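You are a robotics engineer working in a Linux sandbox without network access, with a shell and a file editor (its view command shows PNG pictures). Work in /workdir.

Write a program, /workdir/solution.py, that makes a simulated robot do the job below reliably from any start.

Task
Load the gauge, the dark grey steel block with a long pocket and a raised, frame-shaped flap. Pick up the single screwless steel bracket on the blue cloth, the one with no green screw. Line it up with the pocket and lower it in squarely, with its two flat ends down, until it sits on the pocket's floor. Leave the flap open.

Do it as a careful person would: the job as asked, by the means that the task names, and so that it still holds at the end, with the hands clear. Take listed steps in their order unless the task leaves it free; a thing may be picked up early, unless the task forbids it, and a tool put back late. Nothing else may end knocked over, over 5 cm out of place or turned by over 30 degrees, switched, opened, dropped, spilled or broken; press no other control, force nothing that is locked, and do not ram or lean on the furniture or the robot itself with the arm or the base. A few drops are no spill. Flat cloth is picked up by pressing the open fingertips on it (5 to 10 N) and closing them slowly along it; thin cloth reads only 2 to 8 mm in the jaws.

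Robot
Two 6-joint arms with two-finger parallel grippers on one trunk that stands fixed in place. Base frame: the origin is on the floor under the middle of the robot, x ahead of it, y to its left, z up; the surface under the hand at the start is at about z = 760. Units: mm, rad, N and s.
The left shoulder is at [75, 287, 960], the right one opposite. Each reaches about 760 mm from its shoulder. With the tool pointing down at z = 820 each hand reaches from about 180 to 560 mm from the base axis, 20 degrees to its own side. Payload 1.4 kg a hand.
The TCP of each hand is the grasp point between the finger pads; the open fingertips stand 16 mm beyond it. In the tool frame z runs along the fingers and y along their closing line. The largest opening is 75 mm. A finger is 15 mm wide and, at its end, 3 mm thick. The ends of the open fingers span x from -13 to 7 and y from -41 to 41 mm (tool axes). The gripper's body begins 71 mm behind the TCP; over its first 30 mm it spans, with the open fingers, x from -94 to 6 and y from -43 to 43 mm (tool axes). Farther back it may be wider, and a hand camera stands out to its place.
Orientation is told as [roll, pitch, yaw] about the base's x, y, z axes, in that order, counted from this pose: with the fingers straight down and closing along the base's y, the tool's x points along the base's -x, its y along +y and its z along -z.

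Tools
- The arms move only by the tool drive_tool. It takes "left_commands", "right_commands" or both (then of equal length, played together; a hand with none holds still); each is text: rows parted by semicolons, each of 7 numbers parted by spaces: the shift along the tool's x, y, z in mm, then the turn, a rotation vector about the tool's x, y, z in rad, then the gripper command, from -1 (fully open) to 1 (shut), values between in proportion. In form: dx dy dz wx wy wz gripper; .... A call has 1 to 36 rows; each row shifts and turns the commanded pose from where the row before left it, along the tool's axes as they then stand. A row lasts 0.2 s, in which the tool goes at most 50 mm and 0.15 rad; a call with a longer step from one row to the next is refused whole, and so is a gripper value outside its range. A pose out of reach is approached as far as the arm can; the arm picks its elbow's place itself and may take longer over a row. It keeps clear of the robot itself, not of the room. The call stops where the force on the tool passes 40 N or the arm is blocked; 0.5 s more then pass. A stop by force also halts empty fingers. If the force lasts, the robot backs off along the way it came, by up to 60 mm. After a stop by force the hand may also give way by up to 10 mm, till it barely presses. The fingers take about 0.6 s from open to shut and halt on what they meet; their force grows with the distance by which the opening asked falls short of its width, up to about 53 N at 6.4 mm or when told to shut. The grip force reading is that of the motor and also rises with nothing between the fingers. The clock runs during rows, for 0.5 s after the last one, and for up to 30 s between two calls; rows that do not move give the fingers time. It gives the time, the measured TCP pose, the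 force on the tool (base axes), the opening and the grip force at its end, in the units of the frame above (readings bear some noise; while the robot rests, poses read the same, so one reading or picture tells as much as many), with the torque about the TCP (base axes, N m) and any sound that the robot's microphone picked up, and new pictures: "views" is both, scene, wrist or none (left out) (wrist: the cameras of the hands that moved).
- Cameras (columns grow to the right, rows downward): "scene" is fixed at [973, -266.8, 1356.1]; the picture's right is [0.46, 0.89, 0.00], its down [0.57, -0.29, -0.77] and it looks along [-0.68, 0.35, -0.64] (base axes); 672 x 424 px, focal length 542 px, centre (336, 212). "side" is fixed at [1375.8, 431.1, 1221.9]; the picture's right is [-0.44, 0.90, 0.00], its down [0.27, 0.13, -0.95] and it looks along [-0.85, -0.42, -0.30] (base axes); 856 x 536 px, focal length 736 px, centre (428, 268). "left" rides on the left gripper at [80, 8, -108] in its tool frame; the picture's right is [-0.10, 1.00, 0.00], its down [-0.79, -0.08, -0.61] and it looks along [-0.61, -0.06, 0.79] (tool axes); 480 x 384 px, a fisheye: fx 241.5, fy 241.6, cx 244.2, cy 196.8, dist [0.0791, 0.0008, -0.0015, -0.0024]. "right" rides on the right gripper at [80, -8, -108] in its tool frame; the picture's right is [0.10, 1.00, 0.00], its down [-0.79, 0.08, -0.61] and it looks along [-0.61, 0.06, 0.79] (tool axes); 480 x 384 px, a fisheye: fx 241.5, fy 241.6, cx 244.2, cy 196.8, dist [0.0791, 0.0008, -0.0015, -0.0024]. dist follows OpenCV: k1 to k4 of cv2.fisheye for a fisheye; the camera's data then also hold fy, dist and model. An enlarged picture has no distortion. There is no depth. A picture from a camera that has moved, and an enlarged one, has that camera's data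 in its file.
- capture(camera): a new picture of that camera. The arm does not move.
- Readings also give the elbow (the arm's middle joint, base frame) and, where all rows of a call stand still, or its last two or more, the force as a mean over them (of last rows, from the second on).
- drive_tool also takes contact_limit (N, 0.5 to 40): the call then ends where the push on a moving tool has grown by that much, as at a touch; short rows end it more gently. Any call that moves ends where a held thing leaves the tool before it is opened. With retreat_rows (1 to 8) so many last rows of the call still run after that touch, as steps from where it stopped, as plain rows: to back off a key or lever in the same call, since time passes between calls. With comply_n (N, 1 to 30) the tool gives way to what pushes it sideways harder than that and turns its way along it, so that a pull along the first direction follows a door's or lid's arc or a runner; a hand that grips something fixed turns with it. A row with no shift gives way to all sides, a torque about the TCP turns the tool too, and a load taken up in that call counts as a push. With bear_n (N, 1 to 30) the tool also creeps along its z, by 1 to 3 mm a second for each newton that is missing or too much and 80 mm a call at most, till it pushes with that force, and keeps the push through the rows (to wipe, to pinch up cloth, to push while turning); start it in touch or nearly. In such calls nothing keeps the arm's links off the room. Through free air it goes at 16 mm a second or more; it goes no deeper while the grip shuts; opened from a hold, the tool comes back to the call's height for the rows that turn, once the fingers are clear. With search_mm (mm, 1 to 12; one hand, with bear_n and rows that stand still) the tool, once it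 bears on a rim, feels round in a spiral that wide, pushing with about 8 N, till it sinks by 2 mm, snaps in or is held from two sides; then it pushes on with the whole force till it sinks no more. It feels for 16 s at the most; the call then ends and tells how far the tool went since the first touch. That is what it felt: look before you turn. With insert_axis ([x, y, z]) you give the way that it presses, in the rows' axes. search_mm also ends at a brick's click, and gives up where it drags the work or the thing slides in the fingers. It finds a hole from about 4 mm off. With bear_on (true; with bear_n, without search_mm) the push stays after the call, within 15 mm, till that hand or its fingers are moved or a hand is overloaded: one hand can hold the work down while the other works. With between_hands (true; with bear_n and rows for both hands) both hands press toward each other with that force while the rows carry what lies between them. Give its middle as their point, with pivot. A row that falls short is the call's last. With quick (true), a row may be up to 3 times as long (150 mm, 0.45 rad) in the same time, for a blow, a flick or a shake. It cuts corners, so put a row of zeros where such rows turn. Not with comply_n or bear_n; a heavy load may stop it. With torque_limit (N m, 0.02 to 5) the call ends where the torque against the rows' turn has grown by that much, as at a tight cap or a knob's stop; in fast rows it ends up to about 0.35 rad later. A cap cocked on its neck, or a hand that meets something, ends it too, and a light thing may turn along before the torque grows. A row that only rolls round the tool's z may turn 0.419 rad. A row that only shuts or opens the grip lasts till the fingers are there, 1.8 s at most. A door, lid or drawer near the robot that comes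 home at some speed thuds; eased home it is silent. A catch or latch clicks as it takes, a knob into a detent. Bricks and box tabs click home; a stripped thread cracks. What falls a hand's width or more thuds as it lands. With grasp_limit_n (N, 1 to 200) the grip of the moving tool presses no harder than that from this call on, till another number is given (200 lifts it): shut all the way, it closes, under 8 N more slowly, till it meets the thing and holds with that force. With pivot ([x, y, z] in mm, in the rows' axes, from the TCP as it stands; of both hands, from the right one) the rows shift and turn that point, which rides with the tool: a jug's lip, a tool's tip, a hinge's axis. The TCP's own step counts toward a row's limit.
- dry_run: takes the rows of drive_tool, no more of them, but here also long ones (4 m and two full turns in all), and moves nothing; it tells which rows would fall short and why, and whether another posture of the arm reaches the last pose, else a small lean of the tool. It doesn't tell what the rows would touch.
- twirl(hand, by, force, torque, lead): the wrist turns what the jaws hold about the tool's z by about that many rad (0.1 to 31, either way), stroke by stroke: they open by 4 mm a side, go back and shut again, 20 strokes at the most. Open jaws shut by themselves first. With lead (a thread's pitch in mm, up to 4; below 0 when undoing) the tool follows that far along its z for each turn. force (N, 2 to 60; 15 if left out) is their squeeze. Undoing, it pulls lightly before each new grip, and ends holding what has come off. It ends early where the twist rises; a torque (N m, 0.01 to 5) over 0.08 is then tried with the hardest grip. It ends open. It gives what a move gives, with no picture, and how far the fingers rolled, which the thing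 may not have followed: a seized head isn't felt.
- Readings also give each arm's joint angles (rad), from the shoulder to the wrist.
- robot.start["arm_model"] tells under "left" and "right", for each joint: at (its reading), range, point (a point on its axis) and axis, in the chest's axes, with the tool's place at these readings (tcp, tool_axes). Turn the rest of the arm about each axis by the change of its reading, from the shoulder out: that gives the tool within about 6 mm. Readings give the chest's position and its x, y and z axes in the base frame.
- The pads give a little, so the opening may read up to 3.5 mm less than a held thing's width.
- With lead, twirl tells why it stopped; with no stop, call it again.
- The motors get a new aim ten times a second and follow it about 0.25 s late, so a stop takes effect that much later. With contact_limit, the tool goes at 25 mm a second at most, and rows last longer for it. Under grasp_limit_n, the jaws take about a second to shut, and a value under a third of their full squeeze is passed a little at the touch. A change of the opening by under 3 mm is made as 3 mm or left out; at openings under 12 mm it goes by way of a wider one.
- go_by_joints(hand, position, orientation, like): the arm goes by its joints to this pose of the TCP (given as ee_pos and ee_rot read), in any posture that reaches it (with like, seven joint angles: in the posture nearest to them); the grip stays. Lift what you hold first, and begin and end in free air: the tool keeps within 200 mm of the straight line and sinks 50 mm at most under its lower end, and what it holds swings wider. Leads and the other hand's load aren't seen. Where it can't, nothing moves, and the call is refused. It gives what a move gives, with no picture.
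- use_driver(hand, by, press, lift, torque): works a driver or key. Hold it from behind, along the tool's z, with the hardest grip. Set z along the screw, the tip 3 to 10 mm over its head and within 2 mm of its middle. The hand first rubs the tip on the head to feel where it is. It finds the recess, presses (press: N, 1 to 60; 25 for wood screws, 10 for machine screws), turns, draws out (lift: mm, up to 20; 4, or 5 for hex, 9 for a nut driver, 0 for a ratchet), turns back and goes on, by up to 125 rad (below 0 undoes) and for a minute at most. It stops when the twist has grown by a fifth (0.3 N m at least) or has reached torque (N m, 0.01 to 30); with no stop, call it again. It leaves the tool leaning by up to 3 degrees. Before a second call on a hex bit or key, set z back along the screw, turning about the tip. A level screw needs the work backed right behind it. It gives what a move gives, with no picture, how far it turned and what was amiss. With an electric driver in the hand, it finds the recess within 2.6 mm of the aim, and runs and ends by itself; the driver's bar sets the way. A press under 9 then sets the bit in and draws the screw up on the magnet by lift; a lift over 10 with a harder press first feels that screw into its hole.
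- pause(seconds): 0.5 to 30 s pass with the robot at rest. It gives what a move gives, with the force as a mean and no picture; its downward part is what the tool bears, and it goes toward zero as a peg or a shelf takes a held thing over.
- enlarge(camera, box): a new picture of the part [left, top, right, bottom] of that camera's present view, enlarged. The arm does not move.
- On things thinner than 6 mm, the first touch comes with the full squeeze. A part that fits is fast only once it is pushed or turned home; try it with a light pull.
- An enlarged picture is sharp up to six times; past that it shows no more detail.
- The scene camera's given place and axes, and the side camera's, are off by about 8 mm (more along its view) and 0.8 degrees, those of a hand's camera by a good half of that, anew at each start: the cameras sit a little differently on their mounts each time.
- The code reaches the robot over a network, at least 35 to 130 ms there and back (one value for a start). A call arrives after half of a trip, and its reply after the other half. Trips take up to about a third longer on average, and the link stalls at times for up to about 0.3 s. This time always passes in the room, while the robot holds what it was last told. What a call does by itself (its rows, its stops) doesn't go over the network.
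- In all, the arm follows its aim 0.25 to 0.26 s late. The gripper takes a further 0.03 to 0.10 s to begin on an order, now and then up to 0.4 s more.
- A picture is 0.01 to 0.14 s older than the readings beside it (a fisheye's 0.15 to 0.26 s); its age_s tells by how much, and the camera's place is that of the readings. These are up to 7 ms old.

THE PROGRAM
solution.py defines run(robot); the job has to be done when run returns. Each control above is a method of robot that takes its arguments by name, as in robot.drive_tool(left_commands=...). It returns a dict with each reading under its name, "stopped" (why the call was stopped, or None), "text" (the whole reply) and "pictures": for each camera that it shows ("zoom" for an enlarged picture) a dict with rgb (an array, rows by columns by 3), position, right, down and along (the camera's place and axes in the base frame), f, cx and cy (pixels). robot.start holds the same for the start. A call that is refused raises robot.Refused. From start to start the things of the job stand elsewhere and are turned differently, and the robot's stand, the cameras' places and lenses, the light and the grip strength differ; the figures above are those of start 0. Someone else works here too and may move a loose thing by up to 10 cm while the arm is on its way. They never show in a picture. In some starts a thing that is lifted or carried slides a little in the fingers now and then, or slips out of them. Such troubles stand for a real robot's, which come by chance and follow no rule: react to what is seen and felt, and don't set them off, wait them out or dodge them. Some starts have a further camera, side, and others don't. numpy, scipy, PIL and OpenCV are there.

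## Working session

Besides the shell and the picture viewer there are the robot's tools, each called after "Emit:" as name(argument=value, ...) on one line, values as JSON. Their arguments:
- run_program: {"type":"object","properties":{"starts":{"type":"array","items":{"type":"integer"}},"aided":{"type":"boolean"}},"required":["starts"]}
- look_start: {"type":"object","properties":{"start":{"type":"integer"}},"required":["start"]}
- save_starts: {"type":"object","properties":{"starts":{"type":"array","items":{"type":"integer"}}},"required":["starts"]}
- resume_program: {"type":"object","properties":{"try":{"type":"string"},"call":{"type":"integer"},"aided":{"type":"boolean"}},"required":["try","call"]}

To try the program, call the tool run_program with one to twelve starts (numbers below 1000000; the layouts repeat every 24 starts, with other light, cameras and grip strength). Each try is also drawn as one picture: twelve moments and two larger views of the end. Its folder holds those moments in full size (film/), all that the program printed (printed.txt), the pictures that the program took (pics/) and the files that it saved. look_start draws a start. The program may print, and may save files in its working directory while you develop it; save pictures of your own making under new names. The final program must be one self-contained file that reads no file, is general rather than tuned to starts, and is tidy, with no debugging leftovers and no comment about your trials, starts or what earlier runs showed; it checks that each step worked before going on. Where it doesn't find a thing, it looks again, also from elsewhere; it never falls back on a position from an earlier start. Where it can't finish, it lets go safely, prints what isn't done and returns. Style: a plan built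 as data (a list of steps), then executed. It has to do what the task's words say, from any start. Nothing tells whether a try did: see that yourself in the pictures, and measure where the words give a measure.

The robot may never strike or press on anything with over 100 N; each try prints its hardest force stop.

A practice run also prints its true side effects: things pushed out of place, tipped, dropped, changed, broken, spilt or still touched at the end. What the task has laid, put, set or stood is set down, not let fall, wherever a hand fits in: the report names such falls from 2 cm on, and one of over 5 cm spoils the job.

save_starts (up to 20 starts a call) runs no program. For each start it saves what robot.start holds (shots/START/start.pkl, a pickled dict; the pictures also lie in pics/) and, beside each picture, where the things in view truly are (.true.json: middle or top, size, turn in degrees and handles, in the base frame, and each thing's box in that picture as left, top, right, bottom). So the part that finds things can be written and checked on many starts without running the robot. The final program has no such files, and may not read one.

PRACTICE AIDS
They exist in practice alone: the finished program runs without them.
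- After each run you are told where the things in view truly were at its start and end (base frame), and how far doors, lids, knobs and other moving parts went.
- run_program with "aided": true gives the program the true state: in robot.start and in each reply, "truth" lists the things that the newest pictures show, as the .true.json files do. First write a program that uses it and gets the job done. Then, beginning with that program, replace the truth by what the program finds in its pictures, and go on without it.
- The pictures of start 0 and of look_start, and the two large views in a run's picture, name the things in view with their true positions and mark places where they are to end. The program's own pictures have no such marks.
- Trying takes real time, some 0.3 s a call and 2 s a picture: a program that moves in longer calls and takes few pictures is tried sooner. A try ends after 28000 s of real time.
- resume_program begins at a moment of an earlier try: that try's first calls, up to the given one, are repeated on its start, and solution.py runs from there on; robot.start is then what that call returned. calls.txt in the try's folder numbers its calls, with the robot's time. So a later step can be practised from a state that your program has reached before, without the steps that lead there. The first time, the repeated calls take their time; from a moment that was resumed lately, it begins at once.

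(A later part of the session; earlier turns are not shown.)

View /workdir/runs/044_start219/film.png

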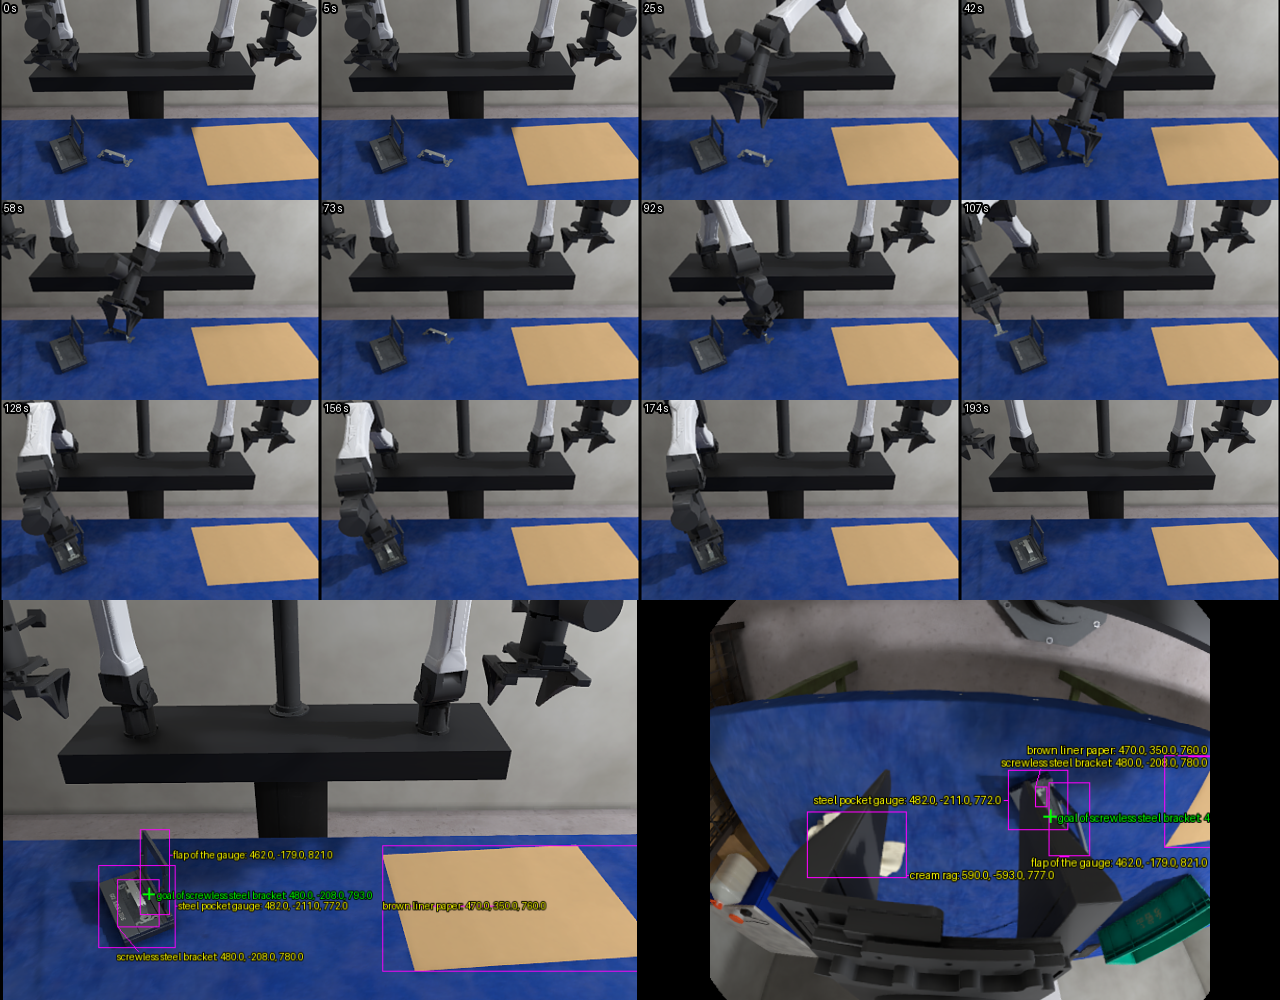

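```bash
cd /workdir && tail -14 runs/044_start219/calls.txt | tr '\n' ';'; md5sum solution.py
```

```text
117 174.2 s enlarge;118 175.8 s drive_tool;119 175.8 s enlarge;120 177.2 s drive_tool;121 178.6 s drive_tool;122 181.8 s drive_tool;123 181.9 s enlarge;124 184.0 s drive_tool;125 184.1 s capture;126 185.6 s enlarge;127 187.7 s drive_tool;128 187.8 s enlarge;129 188.8 s enlarge;130 192.7 s drive_tool;04bc6d2e49f3895620164c4c4d241a21  solution.py
```

Emit:
run_program(starts=[228,229,230,231,232,233,234,235,236,237,238,239])

```text
start 228: the program ran to its end; ended at 130 s after 87 calls; force stops 0; side effects: none; picture: runs/045_start228/film.png
truly, at the start (base frame, mm): screwless steel bracket middle [470.0, 110.0, 770.0], turned -48.0 degrees; pocket of the gauge top [541.0, -235.0, 769.0], turned -31.0 degrees; brown liner paper middle [420.0, 400.0, 760.0], its own corners [[556.0, 239.0, 760.0], [533.0, 579.0, 760.0], [283.0, 561.0, 760.0], [307.0, 222.0, 760.0]], 100% lying open; flap of the gauge middle [559.0, -206.0, 821.0], turned to 100.0 degrees (shut 0.0, open 100.0); steel pocket gauge middle [539.0, -238.0, 772.0], turned -31.0 degrees
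truly, at the end (base frame, mm): screwless steel bracket middle [541.0, -234.0, 780.0], turned -31.0 degrees; pocket of the gauge top [541.0, -235.0, 769.0], turned -31.0 degrees; brown liner paper middle [420.0, 400.0, 760.0], its own corners [[556.0, 239.0, 760.0], [533.0, 579.0, 760.0], [283.0, 561.0, 760.0], [307.0, 222.0, 760.0]], 100% lying open; flap of the gauge middle [559.0, -206.0, 821.0], turned to 100.0 degrees (shut 0.0, open 100.0); steel pocket gauge middle [539.0, -238.0, 772.0], turned -31.0 degrees; cream rag middle [540.0, -543.0, 777.0], its own corners [[533.0, -566.0, 761.0], [449.0, -556.0, 779.0], [533.0, -413.0, 761.0], [624.0, -553.0, 761.0]], 35% lying open
truly, parts that move: flap of the gauge turns from 0 (shut) to 100 (open) degrees: 100 at the start, 100 to 100 on the way, 100 at the end

start 229: the program ran to its end; ended at 98 s after 72 calls; force stops 0; side effects: none; picture: runs/045_start229/film.png
truly, at the start (base frame, mm): screwless steel bracket middle [372.0, 92.0, 770.0], turned 62.0 degrees; pocket of the gauge top [389.0, -151.0, 769.0], turned -172.0 degrees; flap of the gauge middle [394.0, -184.0, 821.0], turned to 100.0 degrees (shut 0.0, open 100.0); steel pocket gauge middle [388.0, -147.0, 772.0], turned -172.0 degrees; brown liner paper middle [420.0, 400.0, 760.0], its own corners [[556.0, 239.0, 760.0], [533.0, 579.0, 760.0], [283.0, 561.0, 760.0], [307.0, 222.0, 760.0]], 100% lying open
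truly, at the end (base frame, mm): screwless steel bracket middle [389.0, -151.0, 780.0], turned 8.0 degrees; pocket of the gauge top [389.0, -151.0, 769.0], turned -172.0 degrees; brown liner paper middle [420.0, 400.0, 760.0], its own corners [[556.0, 239.0, 760.0], [533.0, 579.0, 760.0], [283.0, 561.0, 760.0], [307.0, 222.0, 760.0]], 100% lying open; flap of the gauge middle [394.0, -184.0, 821.0], turned to 100.0 degrees (shut 0.0, open 100.0); steel pocket gauge middle [389.0, -147.0, 772.0], turned -172.0 degrees; cream rag middle [540.0, -543.0, 777.0], its own corners [[533.0, -566.0, 761.0], [449.0, -556.0, 779.0], [533.0, -413.0, 761.0], [624.0, -553.0, 761.0]], 35% lying open
truly, parts that move: flap of the gauge turns from 0 (shut) to 100 (open) degrees: 100 at the start, 100 to 100 on the way, 100 at the end

start 230: the program ran to its end; ended at 313 s after 171 calls; force stops 0; side effects: none; picture: runs/045_start230/film.png
truly, at the start (base frame, mm): screwless steel bracket middle [693.0, 105.0, 770.0], turned 123.0 degrees; pocket of the gauge top [668.0, -115.0, 769.0], turned -103.0 degrees; brown liner paper middle [470.0, 450.0, 760.0], its own corners [[606.0, 289.0, 760.0], [583.0, 629.0, 760.0], [333.0, 611.0, 760.0], [357.0, 272.0, 760.0]], 100% lying open; steel pocket gauge middle [664.0, -114.0, 772.0], turned -103.0 degrees; flap of the gauge middle [701.0, -123.0, 821.0], turned to 100.0 degrees (shut 0.0, open 100.0)
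truly, at the end (base frame, mm): screwless steel bracket middle [667.0, -114.0, 780.0], turned 76.0 degrees; pocket of the gauge top [667.0, -114.0, 769.0], turned -104.0 degrees; brown liner paper middle [470.0, 450.0, 760.0], its own corners [[606.0, 289.0, 760.0], [583.0, 629.0, 760.0], [333.0, 611.0, 760.0], [357.0, 272.0, 760.0]], 100% lying open; cream rag middle [590.0, -493.0, 777.0], its own corners [[583.0, -516.0, 761.0], [499.0, -506.0, 779.0], [583.0, -363.0, 761.0], [674.0, -503.0, 761.0]], 35% lying open
truly, parts that move: flap of the gauge turns from 0 (shut) to 100 (open) degrees: 100 at the start, 100 to 100 on the way, 100 at the end
Could not pick up the bracket: the bracket is not where it was.

start 231: the program ran to its end; ended at 260 s after 154 calls; force stops 0; side effects: none; picture: runs/045_start231/film.png
truly, at the start (base frame, mm): screwless steel bracket middle [430.0, 90.0, 770.0], turned 19.0 degrees; pocket of the gauge top [396.0, -121.0, 769.0], turned -122.0 degrees; flap of the gauge middle [425.0, -139.0, 821.0], turned to 100.0 degrees (shut 0.0, open 100.0); steel pocket gauge middle [393.0, -119.0, 772.0], turned -122.0 degrees; brown liner paper middle [420.0, 400.0, 760.0], its own corners [[556.0, 239.0, 760.0], [533.0, 579.0, 760.0], [283.0, 561.0, 760.0], [307.0, 222.0, 760.0]], 100% lying open
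truly, at the end (base frame, mm): screwless steel bracket middle [398.0, -122.0, 780.0], turned 60.0 degrees; pocket of the gauge top [398.0, -122.0, 769.0], turned -120.0 degrees; brown liner paper middle [420.0, 400.0, 760.0], its own corners [[556.0, 239.0, 760.0], [533.0, 579.0, 760.0], [283.0, 561.0, 760.0], [307.0, 222.0, 760.0]], 100% lying open; flap of the gauge middle [427.0, -139.0, 821.0], turned to 100.0 degrees (shut 0.0, open 100.0); steel pocket gauge middle [394.0, -120.0, 772.0], turned -120.0 degrees; cream rag middle [540.0, -543.0, 777.0], its own corners [[533.0, -566.0, 761.0], [449.0, -556.0, 779.0], [533.0, -413.0, 761.0], [624.0, -553.0, 761.0]], 35% lying open
truly, parts that move: flap of the gauge turns from 0 (shut) to 100 (open) degrees: 100 at the start, 93.8 to 100 on the way, 100 at the end

start 232: the program ran to its end; ended at 119 s after 84 calls; force stops 0; side effects: none; picture: runs/045_start232/film.png
truly, at the start (base frame, mm): screwless steel bracket middle [385.0, 135.0, 770.0], turned 17.0 degrees; pocket of the gauge top [398.0, -188.0, 769.0], turned -1.0 degrees; flap of the gauge middle [399.0, -154.0, 821.0], turned to 100.0 degrees (shut 0.0, open 100.0); steel pocket gauge middle [398.0, -192.0, 772.0], turned -1.0 degrees; brown liner paper middle [420.0, 350.0, 760.0], its own corners [[557.0, 189.0, 760.0], [533.0, 528.0, 760.0], [283.0, 511.0, 760.0], [307.0, 172.0, 760.0]], 100% lying open
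truly, at the end (base frame, mm): screwless steel bracket middle [398.0, -188.0, 780.0], turned -1.0 degrees; pocket of the gauge top [398.0, -188.0, 769.0], turned -1.0 degrees; brown liner paper middle [420.0, 350.0, 760.0], its own corners [[557.0, 189.0, 760.0], [533.0, 528.0, 760.0], [283.0, 511.0, 760.0], [307.0, 172.0, 760.0]], 100% lying open; flap of the gauge middle [399.0, -154.0, 821.0], turned to 100.0 degrees (shut 0.0, open 100.0); steel pocket gauge middle [398.0, -192.0, 772.0], turned -1.0 degrees; cream rag middle [540.0, -593.0, 777.0], its own corners [[533.0, -616.0, 761.0], [449.0, -607.0, 779.0], [533.0, -464.0, 761.0], [624.0, -603.0, 761.0]], 35% lying open
truly, parts that move: flap of the gauge turns from 0 (shut) to 100 (open) degrees: 100 at the start, 100 to 100 on the way, 100 at the end

start 233: the program ran to its end; ended at 113 s after 78 calls; force stops 0; side effects: none; picture: runs/045_start233/film.png
truly, at the start (base frame, mm): screwless steel bracket middle [487.0, -17.0, 770.0], turned -98.0 degrees; pocket of the gauge top [346.0, -228.0, 769.0], turned 53.0 degrees; flap of the gauge middle [319.0, -208.0, 821.0], turned to 100.0 degrees (shut 0.0, open 100.0); steel pocket gauge middle [349.0, -230.0, 772.0], turned 53.0 degrees; brown liner paper middle [370.0, 450.0, 760.0], its own corners [[507.0, 289.0, 760.0], [483.0, 628.0, 760.0], [233.0, 611.0, 760.0], [257.0, 272.0, 760.0]], 100% lying open; cream rag middle [490.0, -493.0, 777.0], its own corners [[483.0, -516.0, 761.0], [399.0, -507.0, 779.0], [483.0, -364.0, 761.0], [574.0, -503.0, 761.0]], 35% lying open
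truly, at the end (base frame, mm): screwless steel bracket middle [346.0, -228.0, 780.0], turned -126.0 degrees; pocket of the gauge top [346.0, -228.0, 769.0], turned 53.0 degrees; flap of the gauge middle [319.0, -208.0, 821.0], turned to 100.0 degrees (shut 0.0, open 100.0); brown liner paper middle [370.0, 450.0, 760.0], its own corners [[507.0, 289.0, 760.0], [483.0, 628.0, 760.0], [233.0, 611.0, 760.0], [257.0, 272.0, 760.0]], 100% lying open; steel pocket gauge middle [349.0, -230.0, 772.0], turned 53.0 degrees; cream rag middle [490.0, -493.0, 777.0], its own corners [[483.0, -516.0, 761.0], [399.0, -507.0, 779.0], [483.0, -364.0, 761.0], [574.0, -503.0, 761.0]], 35% lying open
truly, parts that move: flap of the gauge turns from 0 (shut) to 100 (open) degrees: 100 at the start, 100 to 100 on the way, 100 at the end

start 234: the program ran to its end; ended at 115 s after 72 calls; force stops 0; side effects: none; picture: runs/045_start234/film.png
truly, at the start (base frame, mm): screwless steel bracket middle [429.0, 103.0, 770.0], turned 9.0 degrees; pocket of the gauge top [460.0, -71.0, 769.0], turned -57.0 degrees; flap of the gauge middle [489.0, -53.0, 821.0], turned to 100.0 degrees (shut 0.0, open 100.0); brown liner paper middle [420.0, 350.0, 760.0], its own corners [[556.0, 189.0, 760.0], [533.0, 529.0, 760.0], [283.0, 511.0, 760.0], [307.0, 172.0, 760.0]], 100% lying open; steel pocket gauge middle [457.0, -73.0, 772.0], turned -57.0 degrees
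truly, at the end (base frame, mm): screwless steel bracket middle [460.0, -71.0, 780.0], turned -57.0 degrees; pocket of the gauge top [460.0, -71.0, 769.0], turned -57.0 degrees; brown liner paper middle [420.0, 350.0, 760.0], its own corners [[556.0, 189.0, 760.0], [533.0, 529.0, 760.0], [283.0, 511.0, 760.0], [307.0, 172.0, 760.0]], 100% lying open; cream rag middle [540.0, -593.0, 777.0], its own corners [[533.0, -616.0, 761.0], [449.0, -606.0, 779.0], [533.0, -463.0, 761.0], [624.0, -603.0, 761.0]], 35% lying open; steel pocket gauge middle [457.0, -73.0, 772.0], turned -57.0 degrees; flap of the gauge middle [489.0, -53.0, 821.0], turned to 100.0 degrees (shut 0.0, open 100.0)
truly, parts that move: flap of the gauge turns from 0 (shut) to 100 (open) degrees: 100 at the start, 100 to 100 on the way, 100 at the end

start 235: the program ran to its end; ended at 115 s after 71 calls; force stops 0; side effects: none; picture: runs/045_start235/film.png
truly, at the start (base frame, mm): screwless steel bracket middle [407.0, 118.0, 770.0], turned 6.0 degrees; pocket of the gauge top [401.0, -61.0, 769.0], turned -76.0 degrees; flap of the gauge middle [434.0, -53.0, 821.0], turned to 100.0 degrees (shut 0.0, open 100.0); steel pocket gauge middle [397.0, -62.0, 772.0], turned -76.0 degrees; brown liner paper middle [420.0, 400.0, 760.0], its own corners [[557.0, 239.0, 760.0], [533.0, 578.0, 760.0], [283.0, 561.0, 760.0], [307.0, 222.0, 760.0]], 100% lying open
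truly, at the end (base frame, mm): screwless steel bracket middle [401.0, -61.0, 780.0], turned -76.0 degrees; pocket of the gauge top [401.0, -61.0, 769.0], turned -76.0 degrees; brown liner paper middle [420.0, 400.0, 760.0], its own corners [[557.0, 239.0, 760.0], [533.0, 578.0, 760.0], [283.0, 561.0, 760.0], [307.0, 222.0, 760.0]], 100% lying open; cream rag middle [540.0, -543.0, 777.0], its own corners [[533.0, -566.0, 761.0], [449.0, -557.0, 779.0], [533.0, -414.0, 761.0], [624.0, -553.0, 761.0]], 35% lying open; flap of the gauge middle [434.0, -53.0, 821.0], turned to 100.0 degrees (shut 0.0, open 100.0); steel pocket gauge middle [397.0, -62.0, 772.0], turned -76.0 degrees
truly, parts that move: flap of the gauge turns from 0 (shut) to 100 (open) degrees: 100 at the start, 100 to 100 on the way, 100 at the end

start 236: the program ran to its end; ended at 281 s after 172 calls; force stops 0; side effects: none; picture: runs/045_start236/film.png
truly, at the start (base frame, mm): screwless steel bracket middle [620.0, 82.0, 770.0], turned -46.0 degrees; pocket of the gauge top [578.0, -127.0, 769.0], turned -54.0 degrees; brown liner paper middle [420.0, 350.0, 760.0], its own corners [[557.0, 189.0, 760.0], [533.0, 528.0, 760.0], [283.0, 511.0, 760.0], [307.0, 172.0, 760.0]], 100% lying open; flap of the gauge middle [606.0, -107.0, 821.0], turned to 100.0 degrees (shut 0.0, open 100.0); steel pocket gauge middle [575.0, -129.0, 772.0], turned -54.0 degrees
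truly, at the end (base frame, mm): screwless steel bracket middle [578.0, -127.0, 780.0], turned 126.0 degrees; pocket of the gauge top [578.0, -127.0, 769.0], turned -54.0 degrees; brown liner paper middle [420.0, 350.0, 760.0], its own corners [[557.0, 189.0, 760.0], [533.0, 528.0, 760.0], [283.0, 511.0, 760.0], [307.0, 172.0, 760.0]], 100% lying open; cream rag middle [540.0, -593.0, 777.0], its own corners [[533.0, -616.0, 761.0], [449.0, -607.0, 779.0], [533.0, -464.0, 761.0], [624.0, -603.0, 761.0]], 35% lying open; steel pocket gauge middle [575.0, -129.0, 772.0], turned -54.0 degrees
truly, parts that move: flap of the gauge turns from 0 (shut) to 100 (open) degrees: 100 at the start, 100 to 100 on the way, 100 at the end
Could not pick up the bracket: the bracket is not where it was.
Could not line it up with the pocket: the gauge is not where it was.

start 237: the program ran to its end; ended at 117 s after 83 calls; force stops 0; side effects: none; picture: runs/045_start237/film.png
truly, at the start (base frame, mm): screwless steel bracket middle [494.0, 116.0, 770.0], turned -68.0 degrees; pocket of the gauge top [499.0, -152.0, 769.0], turned -63.0 degrees; flap of the gauge middle [529.0, -137.0, 821.0], turned to 100.0 degrees (shut 0.0, open 100.0); steel pocket gauge middle [495.0, -154.0, 772.0], turned -63.0 degrees; brown liner paper middle [420.0, 400.0, 760.0], its own corners [[556.0, 239.0, 760.0], [533.0, 579.0, 760.0], [283.0, 561.0, 760.0], [307.0, 222.0, 760.0]], 100% lying open
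truly, at the end (base frame, mm): screwless steel bracket middle [499.0, -152.0, 780.0], turned -63.0 degrees; pocket of the gauge top [499.0, -152.0, 769.0], turned -63.0 degrees; brown liner paper middle [420.0, 400.0, 760.0], its own corners [[556.0, 239.0, 760.0], [533.0, 579.0, 760.0], [283.0, 561.0, 760.0], [307.0, 222.0, 760.0]], 100% lying open; cream rag middle [540.0, -543.0, 777.0], its own corners [[533.0, -566.0, 761.0], [449.0, -556.0, 779.0], [533.0, -413.0, 761.0], [624.0, -553.0, 761.0]], 35% lying open; steel pocket gauge middle [496.0, -154.0, 772.0], turned -63.0 degrees; flap of the gauge middle [529.0, -137.0, 821.0], turned to 100.0 degrees (shut 0.0, open 100.0)
truly, parts that move: flap of the gauge turns from 0 (shut) to 100 (open) degrees: 100 at the start, 100 to 100 on the way, 100 at the end

start 238: the program ran to its end; ended at 115 s after 84 calls; force stops 0; side effects: none; picture: runs/045_start238/film.png
truly, at the start (base frame, mm): screwless steel bracket middle [446.0, 86.0, 770.0], turned 99.0 degrees; pocket of the gauge top [422.0, -218.0, 769.0], turned -47.0 degrees; flap of the gauge middle [447.0, -195.0, 821.0], turned to 100.0 degrees (shut 0.0, open 100.0); steel pocket gauge middle [419.0, -221.0, 772.0], turned -47.0 degrees; brown liner paper middle [420.0, 350.0, 760.0], its own corners [[557.0, 189.0, 760.0], [533.0, 528.0, 760.0], [283.0, 511.0, 760.0], [307.0, 172.0, 760.0]], 100% lying open
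truly, at the end (base frame, mm): screwless steel bracket middle [422.0, -218.0, 780.0], turned 133.0 degrees; pocket of the gauge top [422.0, -218.0, 769.0], turned -47.0 degrees; brown liner paper middle [420.0, 350.0, 760.0], its own corners [[557.0, 189.0, 760.0], [533.0, 528.0, 760.0], [283.0, 511.0, 760.0], [307.0, 172.0, 760.0]], 100% lying open; flap of the gauge middle [447.0, -195.0, 821.0], turned to 100.0 degrees (shut 0.0, open 100.0); steel pocket gauge middle [419.0, -221.0, 772.0], turned -47.0 degrees; cream rag middle [540.0, -593.0, 777.0], its own corners [[533.0, -616.0, 761.0], [449.0, -607.0, 779.0], [533.0, -464.0, 761.0], [624.0, -603.0, 761.0]], 35% lying open
truly, parts that move: flap of the gauge turns from 0 (shut) to 100 (open) degrees: 100 at the start, 100 to 100 on the way, 100 at the end

start 239: the program ran to its end; ended at 94 s after 68 calls; force stops 0; side effects: none; picture: runs/045_start239/film.png
truly, at the start (base frame, mm): screwless steel bracket middle [464.0, -88.0, 770.0], turned 6.0 degrees; pocket of the gauge top [464.0, -314.0, 769.0], turned 102.0 degrees; flap of the gauge middle [431.0, -321.0, 821.0], turned to 100.0 degrees (shut 0.0, open 100.0); brown liner paper middle [470.0, 400.0, 760.0], its own corners [[607.0, 239.0, 760.0], [583.0, 578.0, 760.0], [333.0, 561.0, 760.0], [357.0, 222.0, 760.0]], 100% lying open; steel pocket gauge middle [468.0, -313.0, 772.0], turned 102.0 degrees; cream rag middle [590.0, -543.0, 777.0], its own corners [[583.0, -566.0, 761.0], [499.0, -557.0, 779.0], [583.0, -414.0, 761.0], [674.0, -553.0, 761.0]], 35% lying open
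truly, at the end (base frame, mm): screwless steel bracket middle [464.0, -314.0, 780.0], turned -78.0 degrees; pocket of the gauge top [464.0, -314.0, 769.0], turned 102.0 degrees; flap of the gauge middle [431.0, -321.0, 821.0], turned to 100.0 degrees (shut 0.0, open 100.0); brown liner paper middle [470.0, 400.0, 760.0], its own corners [[607.0, 239.0, 760.0], [583.0, 578.0, 760.0], [333.0, 561.0, 760.0], [357.0, 222.0, 760.0]], 100% lying open; steel pocket gauge middle [468.0, -313.0, 772.0], turned 102.0 degrees; cream rag middle [590.0, -543.0, 777.0], its own corners [[583.0, -566.0, 761.0], [499.0, -557.0, 779.0], [583.0, -414.0, 761.0], [674.0, -553.0, 761.0]], 35% lying open
truly, parts that move: flap of the gauge turns from 0 (shut) to 100 (open) degrees: 100 at the start, 100 to 100 on the way, 100 at the end
```

```bash
cd /workdir && md5sum solution.py runs/045_start239/solution.py runs/044_start216/solution.py; grep -nE "^(import|from) |print\(|open\(|imwrite|truth|pickle|TODO|debug" solution.py; grep -niE "#.*(trial|layout|start [0-9]|run [0-9])" solution.py; cat runs/04[45]_*/printed.txt | sort | uniq -c; python3 - <<'EOF'
import cv2,numpy as np
a=cv2.imread('runs/045_start231/film.png')[:600];b=cv2.imread('runs/045_start230/film.png')[400:600]
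cv2.imwrite('v/m.png',np.vstack([a,b]))
EOF
```

```text
04bc6d2e49f3895620164c4c4d241a21  solution.py
04bc6d2e49f3895620164c4c4d241a21  runs/045_start239/solution.py
04bc6d2e49f3895620164c4c4d241a21  runs/044_start216/solution.py
8:from collections import Counter, namedtuple
9:from functools import lru_cache, reduce
10:from itertools import product
12:import cv2
13:import numpy as np
14:from scipy.spatial import ConvexHull
15:from scipy.spatial.transform import Rotation
1742:            print(f"Could not {words}: {trouble}.")
1759:        print("Not done: the hands are not clear.")
1761:        print("Not done: the bracket does not sit in the gauge's pocket.")
      1 Could not line it up with the pocket: the gauge is not where it was.
      3 Could not pick up the bracket: the bracket is not where it was.
      1 Could not see that it sits: the bracket does not sit on the pocket's floor.
```

View /workdir/v/m.png

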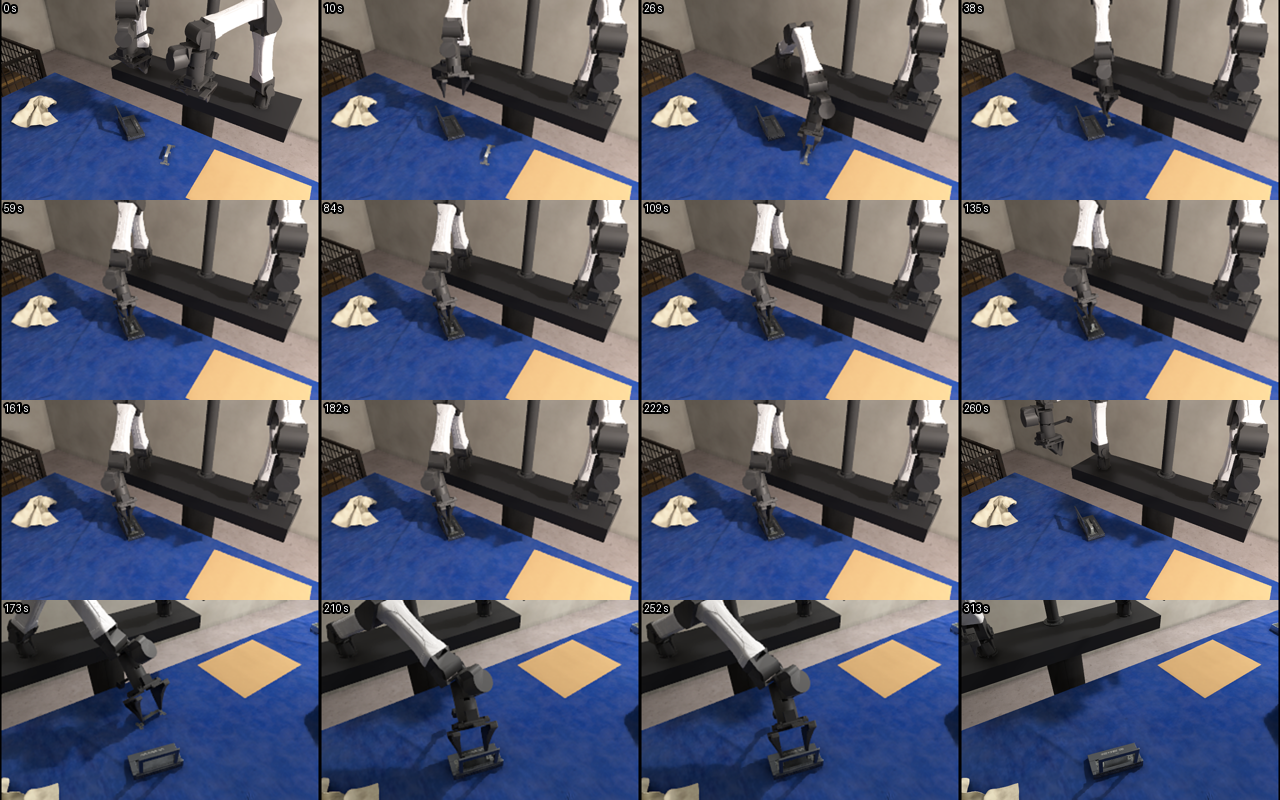

